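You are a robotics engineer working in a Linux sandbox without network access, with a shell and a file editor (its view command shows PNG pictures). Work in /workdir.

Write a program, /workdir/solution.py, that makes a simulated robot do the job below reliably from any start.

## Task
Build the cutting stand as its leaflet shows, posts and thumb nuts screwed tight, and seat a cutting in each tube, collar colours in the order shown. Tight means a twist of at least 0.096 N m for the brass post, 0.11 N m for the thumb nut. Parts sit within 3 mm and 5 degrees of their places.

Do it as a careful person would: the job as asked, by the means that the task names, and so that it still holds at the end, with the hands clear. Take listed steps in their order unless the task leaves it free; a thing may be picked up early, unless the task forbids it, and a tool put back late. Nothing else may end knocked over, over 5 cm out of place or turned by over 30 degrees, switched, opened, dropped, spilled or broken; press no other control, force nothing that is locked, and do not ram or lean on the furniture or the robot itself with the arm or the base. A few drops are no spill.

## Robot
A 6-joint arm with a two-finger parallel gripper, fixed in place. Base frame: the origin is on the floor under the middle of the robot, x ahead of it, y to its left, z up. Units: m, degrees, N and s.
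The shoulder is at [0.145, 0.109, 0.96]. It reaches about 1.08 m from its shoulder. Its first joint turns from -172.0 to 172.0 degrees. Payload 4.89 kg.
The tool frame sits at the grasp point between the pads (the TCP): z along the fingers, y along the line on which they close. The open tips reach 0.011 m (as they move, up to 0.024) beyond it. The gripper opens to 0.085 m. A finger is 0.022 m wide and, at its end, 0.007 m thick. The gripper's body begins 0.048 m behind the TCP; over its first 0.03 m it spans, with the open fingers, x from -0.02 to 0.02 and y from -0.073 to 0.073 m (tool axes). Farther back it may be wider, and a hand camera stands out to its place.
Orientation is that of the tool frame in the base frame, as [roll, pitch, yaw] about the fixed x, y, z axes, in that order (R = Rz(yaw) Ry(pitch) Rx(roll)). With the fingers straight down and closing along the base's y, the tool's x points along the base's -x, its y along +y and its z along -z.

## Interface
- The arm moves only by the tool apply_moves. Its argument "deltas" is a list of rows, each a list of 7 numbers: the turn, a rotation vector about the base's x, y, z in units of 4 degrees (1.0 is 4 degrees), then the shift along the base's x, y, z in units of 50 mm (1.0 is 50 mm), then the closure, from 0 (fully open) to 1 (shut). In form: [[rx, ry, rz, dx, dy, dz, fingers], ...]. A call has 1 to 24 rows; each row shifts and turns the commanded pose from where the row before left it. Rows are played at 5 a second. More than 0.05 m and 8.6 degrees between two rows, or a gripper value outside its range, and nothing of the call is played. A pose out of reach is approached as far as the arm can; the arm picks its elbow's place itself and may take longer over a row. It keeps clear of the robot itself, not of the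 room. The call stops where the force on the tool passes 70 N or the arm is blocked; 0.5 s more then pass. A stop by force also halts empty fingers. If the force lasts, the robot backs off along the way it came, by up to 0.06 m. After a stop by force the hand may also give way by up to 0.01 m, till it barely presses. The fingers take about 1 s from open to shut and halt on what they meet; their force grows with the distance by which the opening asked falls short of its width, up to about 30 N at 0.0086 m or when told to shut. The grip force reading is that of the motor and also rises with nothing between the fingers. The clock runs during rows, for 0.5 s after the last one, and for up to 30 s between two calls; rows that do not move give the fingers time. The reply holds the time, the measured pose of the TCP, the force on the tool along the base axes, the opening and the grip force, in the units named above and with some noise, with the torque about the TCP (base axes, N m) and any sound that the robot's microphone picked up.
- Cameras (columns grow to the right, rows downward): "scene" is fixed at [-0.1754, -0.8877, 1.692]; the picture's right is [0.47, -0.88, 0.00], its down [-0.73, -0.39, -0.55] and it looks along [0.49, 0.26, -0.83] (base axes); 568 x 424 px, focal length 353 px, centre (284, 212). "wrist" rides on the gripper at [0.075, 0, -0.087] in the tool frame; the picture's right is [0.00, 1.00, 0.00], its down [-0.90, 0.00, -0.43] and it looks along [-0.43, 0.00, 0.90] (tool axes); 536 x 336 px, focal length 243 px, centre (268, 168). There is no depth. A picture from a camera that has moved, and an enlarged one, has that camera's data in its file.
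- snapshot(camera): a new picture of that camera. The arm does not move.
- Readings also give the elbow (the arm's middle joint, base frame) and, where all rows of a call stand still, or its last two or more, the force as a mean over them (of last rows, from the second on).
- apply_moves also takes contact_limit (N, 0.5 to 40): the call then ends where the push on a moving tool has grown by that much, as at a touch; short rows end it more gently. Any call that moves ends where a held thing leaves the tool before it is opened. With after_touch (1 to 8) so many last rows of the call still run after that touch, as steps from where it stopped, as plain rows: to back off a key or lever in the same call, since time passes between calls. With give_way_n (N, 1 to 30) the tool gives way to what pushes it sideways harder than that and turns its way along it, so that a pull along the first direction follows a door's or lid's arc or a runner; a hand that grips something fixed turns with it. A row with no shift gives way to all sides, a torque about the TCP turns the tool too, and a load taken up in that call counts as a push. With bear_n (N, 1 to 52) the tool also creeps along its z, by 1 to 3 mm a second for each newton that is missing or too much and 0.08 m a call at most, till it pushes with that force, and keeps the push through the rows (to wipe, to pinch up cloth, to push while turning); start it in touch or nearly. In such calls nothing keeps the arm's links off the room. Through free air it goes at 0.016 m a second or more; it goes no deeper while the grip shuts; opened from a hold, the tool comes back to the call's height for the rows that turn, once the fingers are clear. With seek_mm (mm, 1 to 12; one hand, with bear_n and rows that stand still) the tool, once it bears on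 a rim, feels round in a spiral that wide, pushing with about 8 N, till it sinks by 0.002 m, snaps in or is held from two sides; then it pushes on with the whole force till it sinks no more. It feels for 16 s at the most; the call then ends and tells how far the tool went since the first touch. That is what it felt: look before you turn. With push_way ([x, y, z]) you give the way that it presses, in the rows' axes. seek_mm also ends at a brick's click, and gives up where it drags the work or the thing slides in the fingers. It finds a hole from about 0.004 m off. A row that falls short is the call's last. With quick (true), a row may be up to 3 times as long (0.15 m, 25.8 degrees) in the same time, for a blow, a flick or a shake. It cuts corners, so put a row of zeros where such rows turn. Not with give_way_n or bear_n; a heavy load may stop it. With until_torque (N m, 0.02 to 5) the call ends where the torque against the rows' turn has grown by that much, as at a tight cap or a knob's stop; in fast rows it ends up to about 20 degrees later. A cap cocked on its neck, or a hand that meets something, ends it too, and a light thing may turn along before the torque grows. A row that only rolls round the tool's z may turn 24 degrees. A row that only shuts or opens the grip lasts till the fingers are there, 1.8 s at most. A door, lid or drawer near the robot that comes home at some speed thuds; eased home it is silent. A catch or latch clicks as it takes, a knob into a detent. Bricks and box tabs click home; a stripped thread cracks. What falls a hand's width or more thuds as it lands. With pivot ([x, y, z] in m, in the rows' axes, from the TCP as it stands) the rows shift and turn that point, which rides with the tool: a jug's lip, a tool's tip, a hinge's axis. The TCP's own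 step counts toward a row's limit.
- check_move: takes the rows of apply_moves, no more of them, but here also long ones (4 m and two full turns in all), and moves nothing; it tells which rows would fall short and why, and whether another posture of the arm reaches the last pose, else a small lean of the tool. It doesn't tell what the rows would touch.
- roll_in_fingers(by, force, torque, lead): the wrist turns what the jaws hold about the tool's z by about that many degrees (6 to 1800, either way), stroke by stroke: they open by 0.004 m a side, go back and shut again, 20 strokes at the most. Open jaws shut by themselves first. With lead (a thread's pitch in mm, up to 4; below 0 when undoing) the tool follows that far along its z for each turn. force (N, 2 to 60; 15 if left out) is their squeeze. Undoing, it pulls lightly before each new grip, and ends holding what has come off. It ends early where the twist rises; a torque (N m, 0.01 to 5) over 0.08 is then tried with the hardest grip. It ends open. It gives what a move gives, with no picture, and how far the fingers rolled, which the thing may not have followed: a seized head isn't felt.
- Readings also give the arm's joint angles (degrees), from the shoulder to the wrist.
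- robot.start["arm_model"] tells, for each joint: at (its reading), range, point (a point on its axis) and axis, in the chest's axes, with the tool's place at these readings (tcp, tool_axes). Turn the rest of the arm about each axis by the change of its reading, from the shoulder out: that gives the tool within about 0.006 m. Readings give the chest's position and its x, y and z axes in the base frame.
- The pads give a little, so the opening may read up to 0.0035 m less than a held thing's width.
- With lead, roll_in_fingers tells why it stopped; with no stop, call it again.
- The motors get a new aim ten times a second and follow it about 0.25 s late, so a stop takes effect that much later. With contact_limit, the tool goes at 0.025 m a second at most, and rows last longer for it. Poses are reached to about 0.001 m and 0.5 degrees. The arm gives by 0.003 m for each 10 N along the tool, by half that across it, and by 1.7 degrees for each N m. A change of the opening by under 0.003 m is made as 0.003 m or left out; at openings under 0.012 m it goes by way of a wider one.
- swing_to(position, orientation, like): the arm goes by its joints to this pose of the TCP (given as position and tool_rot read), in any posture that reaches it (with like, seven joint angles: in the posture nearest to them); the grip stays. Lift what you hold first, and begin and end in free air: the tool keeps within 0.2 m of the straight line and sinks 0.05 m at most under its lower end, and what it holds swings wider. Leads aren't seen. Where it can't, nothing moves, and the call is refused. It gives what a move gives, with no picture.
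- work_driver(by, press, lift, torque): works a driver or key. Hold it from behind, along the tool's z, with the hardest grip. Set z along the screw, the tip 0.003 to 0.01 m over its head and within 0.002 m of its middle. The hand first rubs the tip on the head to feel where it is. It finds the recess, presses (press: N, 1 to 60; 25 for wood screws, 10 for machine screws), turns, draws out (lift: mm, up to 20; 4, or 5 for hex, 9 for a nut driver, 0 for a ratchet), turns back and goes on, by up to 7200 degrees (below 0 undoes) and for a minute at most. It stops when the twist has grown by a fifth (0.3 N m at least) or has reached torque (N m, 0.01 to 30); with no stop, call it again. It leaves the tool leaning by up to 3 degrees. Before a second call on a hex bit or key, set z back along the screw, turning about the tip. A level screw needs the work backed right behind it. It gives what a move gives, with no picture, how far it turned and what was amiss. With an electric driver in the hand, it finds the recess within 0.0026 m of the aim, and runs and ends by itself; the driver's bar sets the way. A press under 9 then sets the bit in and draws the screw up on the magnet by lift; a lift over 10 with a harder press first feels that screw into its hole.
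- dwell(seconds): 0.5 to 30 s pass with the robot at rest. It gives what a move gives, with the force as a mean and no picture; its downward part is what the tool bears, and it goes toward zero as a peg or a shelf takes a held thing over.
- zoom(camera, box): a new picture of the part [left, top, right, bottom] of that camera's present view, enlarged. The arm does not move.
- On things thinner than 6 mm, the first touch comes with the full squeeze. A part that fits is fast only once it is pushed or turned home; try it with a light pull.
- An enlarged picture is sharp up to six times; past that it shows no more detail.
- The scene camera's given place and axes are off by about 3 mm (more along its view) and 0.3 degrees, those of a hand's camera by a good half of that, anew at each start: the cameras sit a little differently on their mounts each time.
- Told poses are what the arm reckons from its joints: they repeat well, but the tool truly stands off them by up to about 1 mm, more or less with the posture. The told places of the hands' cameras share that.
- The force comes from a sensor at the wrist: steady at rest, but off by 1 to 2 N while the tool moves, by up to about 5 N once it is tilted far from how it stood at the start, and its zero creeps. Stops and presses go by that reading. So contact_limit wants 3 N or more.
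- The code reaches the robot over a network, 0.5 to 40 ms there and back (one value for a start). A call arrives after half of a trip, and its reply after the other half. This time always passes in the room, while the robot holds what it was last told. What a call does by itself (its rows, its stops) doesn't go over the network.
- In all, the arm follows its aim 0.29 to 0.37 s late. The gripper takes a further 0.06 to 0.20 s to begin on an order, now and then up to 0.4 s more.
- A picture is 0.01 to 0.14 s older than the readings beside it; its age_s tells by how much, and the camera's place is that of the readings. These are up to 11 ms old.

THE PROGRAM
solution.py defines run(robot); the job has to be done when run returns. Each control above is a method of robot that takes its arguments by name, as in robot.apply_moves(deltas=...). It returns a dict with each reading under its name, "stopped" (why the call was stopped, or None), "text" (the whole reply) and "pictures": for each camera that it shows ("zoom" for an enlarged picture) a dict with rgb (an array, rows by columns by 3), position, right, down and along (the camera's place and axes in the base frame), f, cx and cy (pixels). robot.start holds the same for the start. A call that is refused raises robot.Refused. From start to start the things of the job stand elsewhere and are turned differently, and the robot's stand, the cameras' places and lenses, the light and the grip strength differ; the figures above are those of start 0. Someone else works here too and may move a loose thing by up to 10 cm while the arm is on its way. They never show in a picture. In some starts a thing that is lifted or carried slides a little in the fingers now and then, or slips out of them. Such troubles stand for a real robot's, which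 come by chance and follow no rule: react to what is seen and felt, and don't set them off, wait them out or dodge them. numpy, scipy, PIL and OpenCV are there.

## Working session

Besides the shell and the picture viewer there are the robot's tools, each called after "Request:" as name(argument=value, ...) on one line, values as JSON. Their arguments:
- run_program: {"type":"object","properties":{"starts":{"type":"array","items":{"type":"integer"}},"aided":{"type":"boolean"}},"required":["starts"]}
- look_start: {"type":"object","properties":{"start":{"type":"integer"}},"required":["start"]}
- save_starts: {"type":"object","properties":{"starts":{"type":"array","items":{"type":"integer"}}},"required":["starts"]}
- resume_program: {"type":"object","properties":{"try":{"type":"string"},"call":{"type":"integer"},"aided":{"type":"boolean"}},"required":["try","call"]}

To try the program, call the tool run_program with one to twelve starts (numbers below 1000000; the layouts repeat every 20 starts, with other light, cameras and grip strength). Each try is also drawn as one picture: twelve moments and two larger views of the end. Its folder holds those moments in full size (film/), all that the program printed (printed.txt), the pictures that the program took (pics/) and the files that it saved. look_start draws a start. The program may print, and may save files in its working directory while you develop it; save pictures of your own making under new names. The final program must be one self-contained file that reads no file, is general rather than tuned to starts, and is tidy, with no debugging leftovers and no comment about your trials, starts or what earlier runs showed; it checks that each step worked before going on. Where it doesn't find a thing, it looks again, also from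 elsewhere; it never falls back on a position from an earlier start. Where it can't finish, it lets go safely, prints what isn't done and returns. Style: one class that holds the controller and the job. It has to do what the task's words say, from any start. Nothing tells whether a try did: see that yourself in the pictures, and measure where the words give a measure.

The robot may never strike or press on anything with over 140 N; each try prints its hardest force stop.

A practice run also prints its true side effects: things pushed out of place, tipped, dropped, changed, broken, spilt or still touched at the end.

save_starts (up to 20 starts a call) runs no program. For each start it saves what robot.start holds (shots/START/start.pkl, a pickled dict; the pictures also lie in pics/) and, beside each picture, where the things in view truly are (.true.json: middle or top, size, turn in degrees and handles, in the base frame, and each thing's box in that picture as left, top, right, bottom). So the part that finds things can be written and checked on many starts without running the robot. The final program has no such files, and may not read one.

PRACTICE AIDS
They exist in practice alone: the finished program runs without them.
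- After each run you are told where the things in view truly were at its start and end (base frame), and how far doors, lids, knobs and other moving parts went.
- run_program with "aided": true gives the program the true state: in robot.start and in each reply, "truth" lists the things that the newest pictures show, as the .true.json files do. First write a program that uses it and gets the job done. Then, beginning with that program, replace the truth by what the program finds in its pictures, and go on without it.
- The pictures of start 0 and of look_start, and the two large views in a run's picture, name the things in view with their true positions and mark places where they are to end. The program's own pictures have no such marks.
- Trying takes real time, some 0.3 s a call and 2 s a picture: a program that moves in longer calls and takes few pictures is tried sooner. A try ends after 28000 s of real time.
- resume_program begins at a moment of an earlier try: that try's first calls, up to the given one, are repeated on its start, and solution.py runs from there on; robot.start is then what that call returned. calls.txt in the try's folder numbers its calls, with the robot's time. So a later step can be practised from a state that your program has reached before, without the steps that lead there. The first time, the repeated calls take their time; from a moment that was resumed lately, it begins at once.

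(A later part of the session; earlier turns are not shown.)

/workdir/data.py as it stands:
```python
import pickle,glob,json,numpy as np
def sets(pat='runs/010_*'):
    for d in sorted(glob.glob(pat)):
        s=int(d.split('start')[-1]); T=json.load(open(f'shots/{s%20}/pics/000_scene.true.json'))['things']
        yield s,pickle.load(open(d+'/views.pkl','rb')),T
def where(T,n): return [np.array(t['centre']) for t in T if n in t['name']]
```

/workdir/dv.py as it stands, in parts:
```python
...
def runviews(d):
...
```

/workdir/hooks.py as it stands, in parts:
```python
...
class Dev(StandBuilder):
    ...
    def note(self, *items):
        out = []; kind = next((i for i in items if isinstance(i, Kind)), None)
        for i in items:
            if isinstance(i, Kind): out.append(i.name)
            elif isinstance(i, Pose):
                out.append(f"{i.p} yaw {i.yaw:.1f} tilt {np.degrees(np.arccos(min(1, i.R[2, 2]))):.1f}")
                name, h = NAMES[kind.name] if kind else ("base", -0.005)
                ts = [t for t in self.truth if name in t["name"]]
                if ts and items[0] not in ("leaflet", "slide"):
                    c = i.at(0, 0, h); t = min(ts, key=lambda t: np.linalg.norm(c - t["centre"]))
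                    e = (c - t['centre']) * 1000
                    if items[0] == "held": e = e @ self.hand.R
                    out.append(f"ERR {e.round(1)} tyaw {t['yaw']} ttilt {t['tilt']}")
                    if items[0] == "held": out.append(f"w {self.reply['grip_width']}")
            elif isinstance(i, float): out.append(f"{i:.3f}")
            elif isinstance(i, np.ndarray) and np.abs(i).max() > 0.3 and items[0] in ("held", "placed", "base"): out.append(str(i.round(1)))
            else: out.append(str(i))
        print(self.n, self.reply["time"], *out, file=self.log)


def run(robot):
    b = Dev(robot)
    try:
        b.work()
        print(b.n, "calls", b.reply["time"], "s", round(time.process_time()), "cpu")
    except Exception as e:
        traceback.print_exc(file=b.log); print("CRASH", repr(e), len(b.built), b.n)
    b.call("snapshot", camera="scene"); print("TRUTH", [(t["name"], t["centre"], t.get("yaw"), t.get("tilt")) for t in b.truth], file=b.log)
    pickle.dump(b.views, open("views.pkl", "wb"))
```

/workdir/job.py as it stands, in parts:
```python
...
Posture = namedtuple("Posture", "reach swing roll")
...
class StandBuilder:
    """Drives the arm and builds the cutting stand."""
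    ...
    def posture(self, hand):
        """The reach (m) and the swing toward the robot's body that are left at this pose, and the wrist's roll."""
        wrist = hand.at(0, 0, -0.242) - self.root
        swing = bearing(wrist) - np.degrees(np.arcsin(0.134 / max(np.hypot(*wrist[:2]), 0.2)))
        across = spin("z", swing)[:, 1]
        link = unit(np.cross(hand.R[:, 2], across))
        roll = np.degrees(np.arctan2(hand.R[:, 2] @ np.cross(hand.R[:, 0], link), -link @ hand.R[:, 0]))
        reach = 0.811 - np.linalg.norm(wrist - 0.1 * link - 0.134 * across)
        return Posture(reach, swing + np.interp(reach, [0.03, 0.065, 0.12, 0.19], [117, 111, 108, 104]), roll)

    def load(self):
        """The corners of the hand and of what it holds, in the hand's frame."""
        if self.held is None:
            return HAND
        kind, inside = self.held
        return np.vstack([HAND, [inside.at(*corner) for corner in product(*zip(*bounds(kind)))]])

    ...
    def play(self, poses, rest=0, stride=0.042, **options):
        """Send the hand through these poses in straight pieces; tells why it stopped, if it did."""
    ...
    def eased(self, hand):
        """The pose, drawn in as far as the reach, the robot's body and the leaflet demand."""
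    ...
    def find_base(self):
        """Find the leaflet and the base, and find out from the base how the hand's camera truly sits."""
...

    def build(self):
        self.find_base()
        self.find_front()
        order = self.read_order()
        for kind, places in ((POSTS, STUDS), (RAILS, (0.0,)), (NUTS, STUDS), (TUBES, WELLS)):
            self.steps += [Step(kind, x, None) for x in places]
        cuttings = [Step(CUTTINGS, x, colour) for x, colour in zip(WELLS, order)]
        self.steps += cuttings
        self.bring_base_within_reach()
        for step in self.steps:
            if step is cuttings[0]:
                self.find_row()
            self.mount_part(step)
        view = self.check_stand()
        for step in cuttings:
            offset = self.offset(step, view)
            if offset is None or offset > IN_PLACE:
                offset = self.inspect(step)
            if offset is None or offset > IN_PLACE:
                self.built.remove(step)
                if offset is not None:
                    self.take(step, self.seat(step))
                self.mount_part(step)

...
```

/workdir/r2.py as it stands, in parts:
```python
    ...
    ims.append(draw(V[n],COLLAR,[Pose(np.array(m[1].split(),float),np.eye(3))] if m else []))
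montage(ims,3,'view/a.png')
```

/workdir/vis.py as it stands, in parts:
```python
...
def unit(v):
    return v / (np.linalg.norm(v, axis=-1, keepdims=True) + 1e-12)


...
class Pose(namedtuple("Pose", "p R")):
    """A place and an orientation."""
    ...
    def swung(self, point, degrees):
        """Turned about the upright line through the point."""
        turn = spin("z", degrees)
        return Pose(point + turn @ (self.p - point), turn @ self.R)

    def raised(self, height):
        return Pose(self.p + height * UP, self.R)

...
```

Request:
run_program(starts=[83,85,88,96], aided=true)

```text
start 83: the program ran to its end; ended at 390 s after 224 calls; force stops 0; side effects: cs nut was dropped, not set down; cs rail was dropped, not set down; cs nut was dropped, not set down; cs post was dropped, not set down; cs tube was dropped, not set down; cs post was dropped, not set down; picture: runs/020_start83/film.png
truly, at the start (base frame, m): stand base middle [0.332, -0.605, 0.767], turned 102.0 degrees; tube rail middle [0.018, -0.873, 0.788], turned -45.0 degrees; glass tube middle [0.356, -0.335, 0.826], turned -132.0 degrees; pothos cutting middle [0.569, -0.377, 0.844], turned -42.0 degrees; glass tube middle [0.403, -0.376, 0.826], turned -132.0 degrees; inch plant cutting middle [0.431, -0.252, 0.843], turned -42.0 degrees; glass tube middle [0.449, -0.418, 0.826], turned -132.0 degrees; mint cutting middle [0.615, -0.418, 0.839], turned -42.0 degrees; glass tube middle [0.495, -0.459, 0.826], turned -132.0 degrees; coleus cutting middle [0.477, -0.294, 0.842], turned -42.0 degrees; glass tube middle [0.541, -0.501, 0.826], turned -132.0 degrees; pilea cutting middle [0.524, -0.334, 0.84], turned -42.0 degrees; brass post middle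 [0.085, -0.75, 0.819], turned -135.0 degrees; brass post middle [0.148, -0.813, 0.819], turned -135.0 degrees; thumb nut middle [0.013, -0.758, 0.782], turned -135.0 degrees; thumb nut middle [0.076, -0.822, 0.782], turned -135.0 degrees
truly, at the end (base frame, m): stand base middle [0.332, -0.605, 0.767], turned 102.0 degrees; tube rail middle [0.292, -0.638, 0.777], turned -44.0 degrees; glass tube middle [0.357, -0.334, 0.826], turned -121.0 degrees; pothos cutting middle [0.479, -0.381, 0.793], turned -75.0 degrees; glass tube middle [0.432, -0.634, 0.764], turned 97.0 degrees; inch plant cutting middle [0.424, -0.551, 0.764], turned -113.0 degrees; glass tube middle [0.449, -0.418, 0.826], turned -132.0 degrees; glass tube middle [0.495, -0.459, 0.826], turned -132.0 degrees; coleus cutting middle [0.477, -0.294, 0.842], turned -42.0 degrees; pilea cutting middle [0.525, -0.333, 0.84], turned -42.0 degrees; brass post middle [0.147, -0.655, 0.759], turned -65.0 degrees; brass post middle [0.219, -0.734, 0.795], turned -162.0 degrees; thumb nut middle [0.262, -0.632, 0.758], turned -26.0 degrees; thumb nut middle [0.104, -0.653, 0.761], turned -177.0 degrees; cutting stand leaflet middle [0.488, -0.827, 0.883], turned -135.0 degrees; cutting tray middle [0.489, -0.373, 0.799], turned -132.0 degrees

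start 85: the program ran to its end; ended at 30 s after 34 calls; force stops 0; side effects: none; picture: runs/020_start85/film.png
truly, at the start (base frame, m): stand base middle [0.258, -0.676, 0.767], turned -1.0 degrees; tube rail middle [-0.018, -0.909, 0.788], turned -45.0 degrees; glass tube middle [0.309, -0.373, 0.826], turned -132.0 degrees; pothos cutting middle [0.522, -0.415, 0.844], turned -42.0 degrees; glass tube middle [0.355, -0.415, 0.826], turned -132.0 degrees; inch plant cutting middle [0.384, -0.29, 0.843], turned -42.0 degrees; glass tube middle [0.401, -0.456, 0.826], turned -132.0 degrees; mint cutting middle [0.568, -0.457, 0.839], turned -42.0 degrees; glass tube middle [0.447, -0.498, 0.826], turned -132.0 degrees; coleus cutting middle [0.43, -0.332, 0.842], turned -42.0 degrees; glass tube middle [0.494, -0.539, 0.826], turned -132.0 degrees; pilea cutting middle [0.477, -0.372, 0.84], turned -42.0 degrees; brass post middle [0.049, -0.785, 0.819], turned -135.0 degrees; brass post middle [0.113, -0.849, 0.819], turned -135.0 degrees; thumb nut middle [-0.023, -0.793, 0.782], turned -135.0 degrees; thumb nut middle [0.041, -0.857, 0.782], turned -135.0 degrees
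truly, at the end (base frame, m): stand base middle [0.258, -0.676, 0.767], turned -1.0 degrees; tube rail middle [-0.018, -0.909, 0.788], turned -45.0 degrees; glass tube middle [0.309, -0.373, 0.826], turned -132.0 degrees; pothos cutting middle [0.522, -0.415, 0.844], turned -42.0 degrees; glass tube middle [0.355, -0.415, 0.826], turned -132.0 degrees; inch plant cutting middle [0.384, -0.29, 0.843], turned -42.0 degrees; glass tube middle [0.401, -0.456, 0.826], turned -132.0 degrees; mint cutting middle [0.568, -0.457, 0.839], turned -42.0 degrees; glass tube middle [0.447, -0.498, 0.826], turned -132.0 degrees; coleus cutting middle [0.43, -0.332, 0.842], turned -42.0 degrees; glass tube middle [0.494, -0.539, 0.826], turned -132.0 degrees; pilea cutting middle [0.477, -0.372, 0.84], turned -42.0 degrees; brass post middle [0.049, -0.785, 0.819], turned -135.0 degrees; brass post middle [0.113, -0.849, 0.819], turned -135.0 degrees; thumb nut middle [-0.023, -0.793, 0.782], turned -135.0 degrees; thumb nut middle [0.041, -0.857, 0.782], turned -135.0 degrees
solution.py:228: RuntimeWarning: invalid value encountered in divide
  return total / np.maximum(seen, 0.4 * min(len(views), 3))
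CRASH Unfinished('the base and its leaflet were not found')

start 88: the program ran to its end; ended at 432 s after 241 calls; force stops 0; side effects: cs nut was dropped, not set down; cs tube was dropped, not set down; cs tube was dropped, not set down; cs post was dropped, not set down; cs nut was dropped, not set down; cs post was dropped, not set down; picture: runs/020_start88/film.png
truly, at the start (base frame, m): stand base middle [0.352, -0.699, 0.767], turned -171.0 degrees; tube rail middle [0.053, -0.909, 0.788], turned -45.0 degrees; glass tube middle [0.395, -0.363, 0.826], turned -136.0 degrees; pothos cutting middle [0.603, -0.42, 0.844], turned -46.0 degrees; glass tube middle [0.438, -0.407, 0.826], turned -136.0 degrees; inch plant cutting middle [0.475, -0.286, 0.843], turned -46.0 degrees; glass tube middle [0.48, -0.452, 0.826], turned -136.0 degrees; mint cutting middle [0.646, -0.465, 0.839], turned -46.0 degrees; glass tube middle [0.523, -0.497, 0.826], turned -136.0 degrees; coleus cutting middle [0.518, -0.331, 0.842], turned -46.0 degrees; glass tube middle [0.566, -0.542, 0.826], turned -136.0 degrees; pilea cutting middle [0.562, -0.374, 0.84], turned -46.0 degrees; brass post middle [0.12, -0.785, 0.819], turned -135.0 degrees; brass post middle [0.184, -0.849, 0.819], turned -135.0 degrees; thumb nut middle [0.048, -0.793, 0.782], turned -135.0 degrees; thumb nut middle [0.112, -0.857, 0.782], turned -135.0 degrees
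truly, at the end (base frame, m): stand base middle [0.352, -0.699, 0.767], turned -171.0 degrees; tube rail middle [0.054, -0.907, 0.788], turned -45.0 degrees; glass tube middle [0.248, -0.479, 0.763], turned 34.0 degrees; pothos cutting middle [0.353, -0.609, 0.764], turned 52.0 degrees; glass tube middle [0.362, -0.504, 0.764], turned 114.0 degrees; glass tube middle [0.48, -0.452, 0.826], turned -136.0 degrees; glass tube middle [0.523, -0.497, 0.826], turned -136.0 degrees; glass tube middle [0.566, -0.542, 0.826], turned -136.0 degrees; brass post middle [0.276, -0.728, 0.817], turned -148.0 degrees; brass post middle [0.276, -0.791, 0.759], turned -63.0 degrees; thumb nut middle [0.231, -0.502, 0.758], turned 7.0 degrees; thumb nut middle [0.112, -0.857, 0.782], turned -140.0 degrees; rail tray middle [0.095, -0.866, 0.766], turned -135.0 degrees; highlighter middle [0.308, -1.092, 0.757], turned 131.0 degrees; earbud case middle [0.247, -1.138, 0.762], turned -165.0 degrees; calculator zero key middle [-0.02, -1.103, 0.766], slid to -0.0 (shut 0.0, open 0.002)
truly, parts that move: calculator zero key slides from 0 (shut) to 2 (open) mm: -0 at the start, -0 to -0 on the way, -0 at the end

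start 96: the program ran to its end; ended at 415 s after 234 calls; force stops 0; side effects: cs tube on the floor; cs nut was dropped, not set down; cs post was dropped, not set down; cs post was dropped, not set down; cs tube was dropped, not set down; cs rail was dropped, not set down; picture: runs/020_start96/film.png
truly, at the start (base frame, m): stand base middle [0.426, -0.545, 0.767], turned -133.0 degrees; tube rail middle [0.124, -0.767, 0.788], turned -45.0 degrees; glass tube middle [0.467, -0.248, 0.826], turned -135.0 degrees; pothos cutting middle [0.677, -0.301, 0.844], turned -45.0 degrees; glass tube middle [0.511, -0.292, 0.826], turned -135.0 degrees; inch plant cutting middle [0.546, -0.17, 0.843], turned -45.0 degrees; glass tube middle [0.555, -0.336, 0.826], turned -135.0 degrees; mint cutting middle [0.721, -0.345, 0.839], turned -45.0 degrees; glass tube middle [0.599, -0.38, 0.826], turned -135.0 degrees; coleus cutting middle [0.59, -0.214, 0.842], turned -45.0 degrees; glass tube middle [0.643, -0.424, 0.826], turned -135.0 degrees; pilea cutting middle [0.635, -0.256, 0.84], turned -45.0 degrees; brass post middle [0.191, -0.643, 0.819], turned -135.0 degrees; brass post middle [0.255, -0.707, 0.819], turned -135.0 degrees; thumb nut middle [0.119, -0.652, 0.782], turned -135.0 degrees; thumb nut middle [0.182, -0.716, 0.782], turned -135.0 degrees
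truly, at the end (base frame, m):
```

```bash
cd /workdir; head -12 runs/020_start85/log.txt | cut -c1-200; cat > r4.py <<'EOF'
from dv import *
import pickle,sys
ims=[]
for s in sys.argv[1:]:
    V=list(runviews(f'020_start{s}').values()); D=pickle.load(open(f'runs/020_start{s}/drops.pkl','rb'))
    for d in D:
        if not d['views']: continue
        im=V[d['views'][0]].rgb.copy()
        cv2.putText(im,f"{s} {d['kind']} {d['colour']} {d['f']}",(5,20),0,0.6,(0,255,0),2)
        ims.append(im)
montage(ims,4,'view/a.png')
EOF
python3 r4.py 83 88
```

```text
   ! 1 apply_moves {} REACH [-0.2051, -0.7393, 1.1326] [0.3, -0.2, -0.2] 0.0851
   ! 2 apply_moves {} REACH [-0.2051, -0.7393, 1.1326] [0.2, -0.1, -0.3] 0.0851
   ! 3 apply_moves {} REACH [-0.2051, -0.7393, 1.1326] [0.0, -0.2, -0.2] 0.0851
   ! 4 apply_moves {} REACH [-0.2051, -0.7393, 1.1326] [0.2, -0.1, -0.3] 0.0851
   ! 5 apply_moves {} REACH [-0.2051, -0.7393, 1.1326] [0.2, -0.2, -0.1] 0.0851
   ! 6 apply_moves {} REACH [-0.2051, -0.7393, 1.1326] [0.4, -0.4, -0.2] 0.0851
   ! 7 apply_moves {} REACH [-0.2026, -0.7389, 1.1326] [0.1, -0.3, -0.3] 0.0851
   ! 8 apply_moves {} REACH [-0.2027, -0.7389, 1.1325] [0.0, -0.3, -0.4] 0.0851
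   ! 9 apply_moves {} REACH [-0.2027, -0.7389, 1.1325] [0.0, -0.2, -0.4] 0.0851
   ! 10 apply_moves {} REACH [-0.2027, -0.7389, 1.1325] [0.1, -0.3, -0.1] 0.0851
   ! 11 apply_moves {} REACH [-0.2027, -0.7389, 1.1325] [-0.2, -0.3, -0.1] 0.0851
   ! 12 apply_moves {} REACH [-0.2027, -0.7389, 1.1325] [0.1, -0.1, -0.3] 0.0851
```

View /workdir/view/a.png

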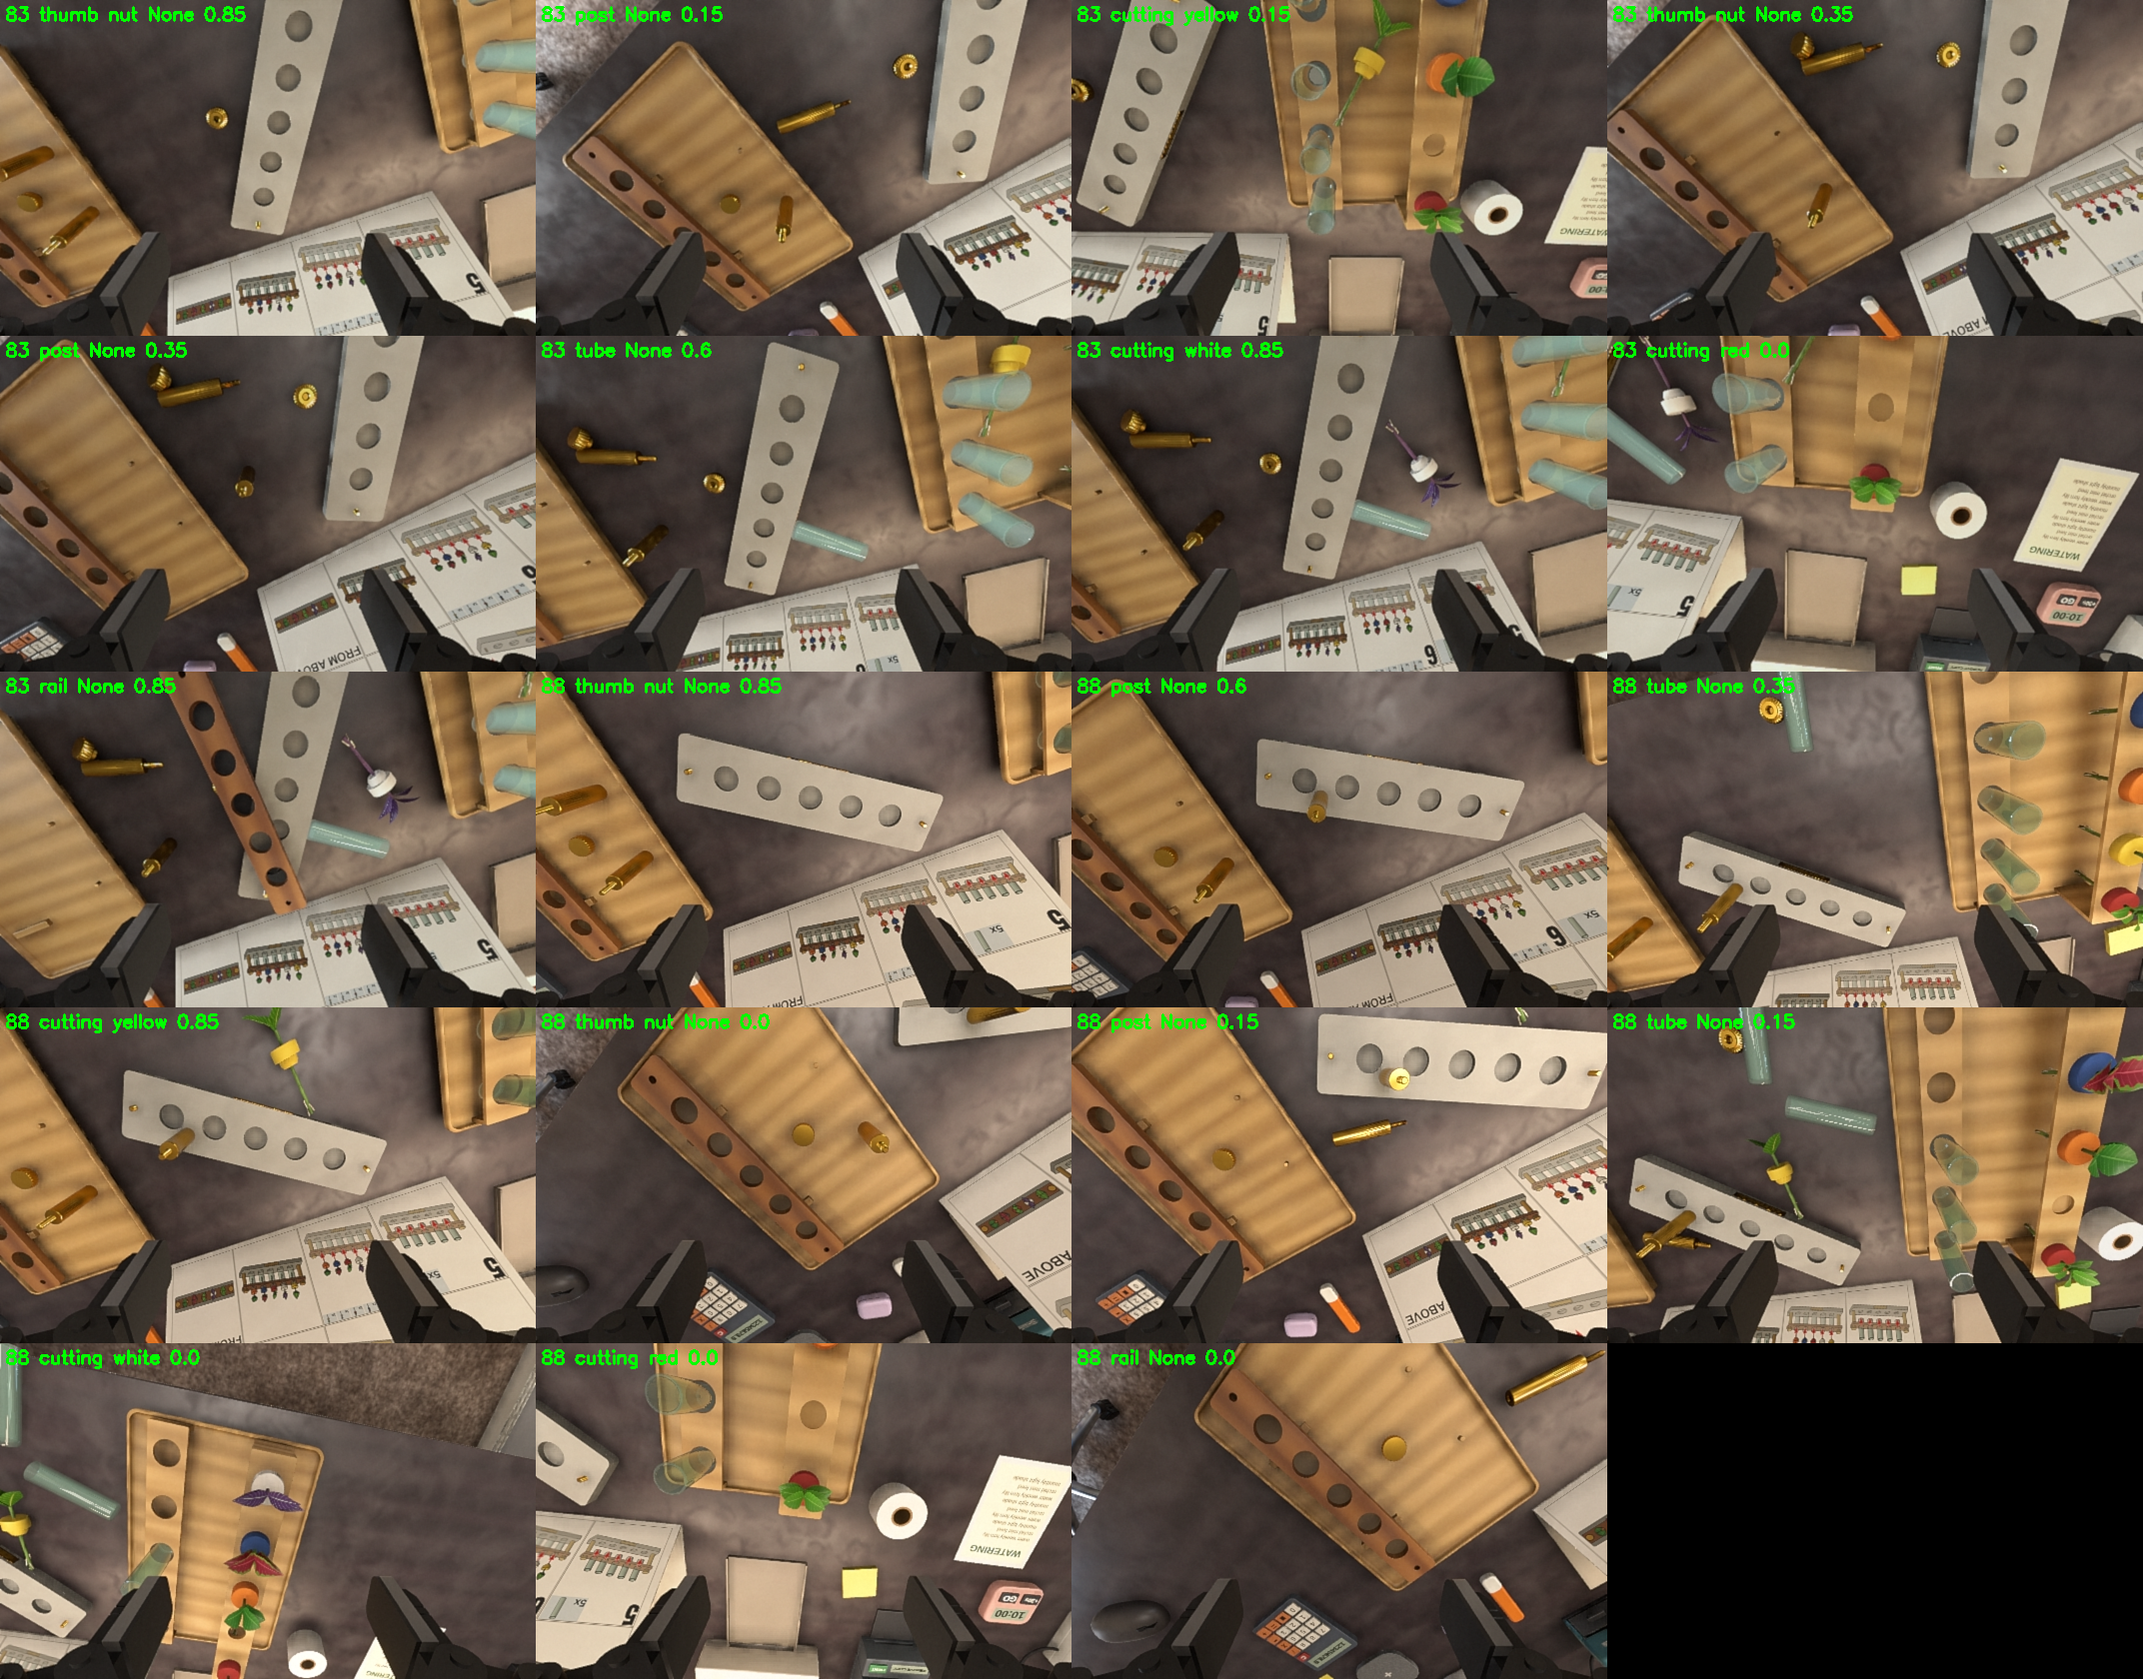

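```bash
cd /workdir
cat vis.py job.py > solution.py && cat >> solution.py <<'EOF'

def run(robot):
    b = StandBuilder(robot)
    h = b.hand
    print(b.reply["joint angles"], b.posture(h))
    def check(tag, poses):
        rows, before = [], h
        for pose in poses:
            turn = Rotation.from_matrix(pose.R @ before.R.T).as_rotvec(degrees=True)
            rows.append([*(turn/4), *((pose.p-before.p)/0.05), 0]); before = pose
        print(tag, robot.check_move(deltas=np.array(rows).tolist())["text"][:150])
    for d in (0.5, 1.5, 3):
        check(f"swing {d}", [h.swung(b.root, d * k) for k in range(1, 9)])
    check("down", [h.raised(-0.02 * k) for k in range(1, 6)])
    check("out", [Pose(h.p + 0.01 * k * unit((h.p - b.root) * [1, 1, 0]), h.R) for k in range(1, 4)])
    g = h.swung(b.root, 25)
    try:
        r = robot.swing_to(position=g.p.tolist(), orientation=Rotation.from_matrix(g.R).as_euler("xyz", degrees=True).tolist(), like=list(np.array(b.reply["joint angles"]) + [25, 0, 0, 0, 0, 0, 0]))
        print(r["joint angles"], r["time"], r["stopped"])
    except robot.Refused as e: print("refused", e)
EOF
```

```text
(no output)
```

Request:
run_program(starts=[85])

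```text
start 85: the program ran to its end; ended at 1 s after 6 calls; force stops 0; side effects: none; picture: runs/021_start85/film.png
truly, at the start (base frame, m): stand base middle [0.258, -0.676, 0.767], turned -1.0 degrees; tube rail middle [-0.018, -0.909, 0.788], turned -45.0 degrees; glass tube middle [0.309, -0.373, 0.826], turned -132.0 degrees; pothos cutting middle [0.522, -0.415, 0.844], turned -42.0 degrees; glass tube middle [0.355, -0.415, 0.826], turned -132.0 degrees; inch plant cutting middle [0.384, -0.29, 0.843], turned -42.0 degrees; glass tube middle [0.401, -0.456, 0.826], turned -132.0 degrees; mint cutting middle [0.568, -0.457, 0.839], turned -42.0 degrees; glass tube middle [0.447, -0.498, 0.826], turned -132.0 degrees; coleus cutting middle [0.43, -0.332, 0.842], turned -42.0 degrees; glass tube middle [0.494, -0.539, 0.826], turned -132.0 degrees; pilea cutting middle [0.477, -0.372, 0.84], turned -42.0 degrees; brass post middle [0.049, -0.785, 0.819], turned -135.0 degrees; brass post middle [0.113, -0.849, 0.819], turned -135.0 degrees; thumb nut middle [-0.023, -0.793, 0.782], turned -135.0 degrees; thumb nut middle [0.041, -0.857, 0.782], turned -135.0 degrees
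truly, at the end (base frame, m): stand base middle [0.258, -0.676, 0.767], turned -1.0 degrees; tube rail middle [-0.018, -0.909, 0.788], turned -45.0 degrees; glass tube middle [0.309, -0.373, 0.826], turned -132.0 degrees; pothos cutting middle [0.522, -0.415, 0.844], turned -42.0 degrees; glass tube middle [0.355, -0.415, 0.826], turned -132.0 degrees; inch plant cutting middle [0.384, -0.29, 0.843], turned -42.0 degrees; glass tube middle [0.401, -0.456, 0.826], turned -132.0 degrees; mint cutting middle [0.568, -0.457, 0.839], turned -42.0 degrees; glass tube middle [0.447, -0.498, 0.826], turned -132.0 degrees; coleus cutting middle [0.43, -0.332, 0.842], turned -42.0 degrees; glass tube middle [0.494, -0.539, 0.826], turned -132.0 degrees; pilea cutting middle [0.477, -0.372, 0.84], turned -42.0 degrees; brass post middle [0.049, -0.785, 0.819], turned -135.0 degrees; brass post middle [0.113, -0.849, 0.819], turned -135.0 degrees; thumb nut middle [-0.023, -0.793, 0.782], turned -135.0 degrees; thumb nut middle [0.041, -0.857, 0.782], turned -135.0 degrees
[-121.1, 47.7, 0.0, 23.1, 70.8, 90.0, -121.1] Posture(reach=np.float64(0.010599315638869289), swing=np.float64(-4.104655702622011), roll=np.float64(-121.104655702622))
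swing 0.5 every row is in reach
swing 1.5 every row is in reach
swing 3 every row is in reach
down would fall short: row 2, 3, 4, 5 (row 2: the arm would meet the robot's body; short by 0.019 m and 0.0 degrees; no clear posture reaches the last pose
out would fall short: row 3 (row 3: joint 3 at its end (1 is at the shoulder); short by 0.01 m and 0.0 degrees; no clear posture reaches the last pose fro
[-95.9, 48.2, 0.0, 22.1, 70.1, 90.3, -120.8] 1.4 None
```

```bash
cd /workdir && python3 - <<'EOF'
s=open('job.py').read()
def rep(a,b):
    global s
    assert s.count(a)==1,a
    s=s.replace(a,b)
rep('''        reach = 0.811 - np.linalg.norm(wrist - 0.1 * link - 0.134 * across)
        return Posture(reach, swing + np.interp(reach, [0.03, 0.065, 0.12, 0.19], [117, 111, 108, 104]), roll)
''','''        arm = wrist - 0.1 * link - 0.134 * across
        stretch = np.linalg.norm(arm)
        shoulder = np.degrees(np.arccos(arm[2] / stretch) - np.arccos(min((stretch + 0.027 / stretch) / 0.85, 1)))
        return Posture(0.811 - stretch, swing + np.interp(shoulder, [22, 42, 50], [104, 113, 120]), roll)
''')
rep('''    def build(self):
        self.find_base()
''','''    def build(self):
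        self.play([self.eased(self.hand)])
        self.find_base()
''')
open('job.py','w').write(s)
v=open('vis.py').read()
v=v.replace('0.4 * min(len(views), 3))','0.4 * np.clip(len(views), 1, 3))')
open('vis.py','w').write(v)
h=open('hooks.py').read()
h=h.replace('''            if ts and items[0] not in''','''            if ts and items[0] not in''')
h=h.replace('''[(t["name"], t["centre"], t.get("yaw"), t.get("tilt")) for t in b.truth]''','''[(t["name"], t.get("centre"), t.get("yaw"), t.get("tilt")) for t in b.truth]''')
open('hooks.py','w').write(h)
EOF
cat vis.py job.py hooks.py > solution.py && python3 -c "import runpy; runpy.run_path('solution.py')"
```

```text
(no output)
```

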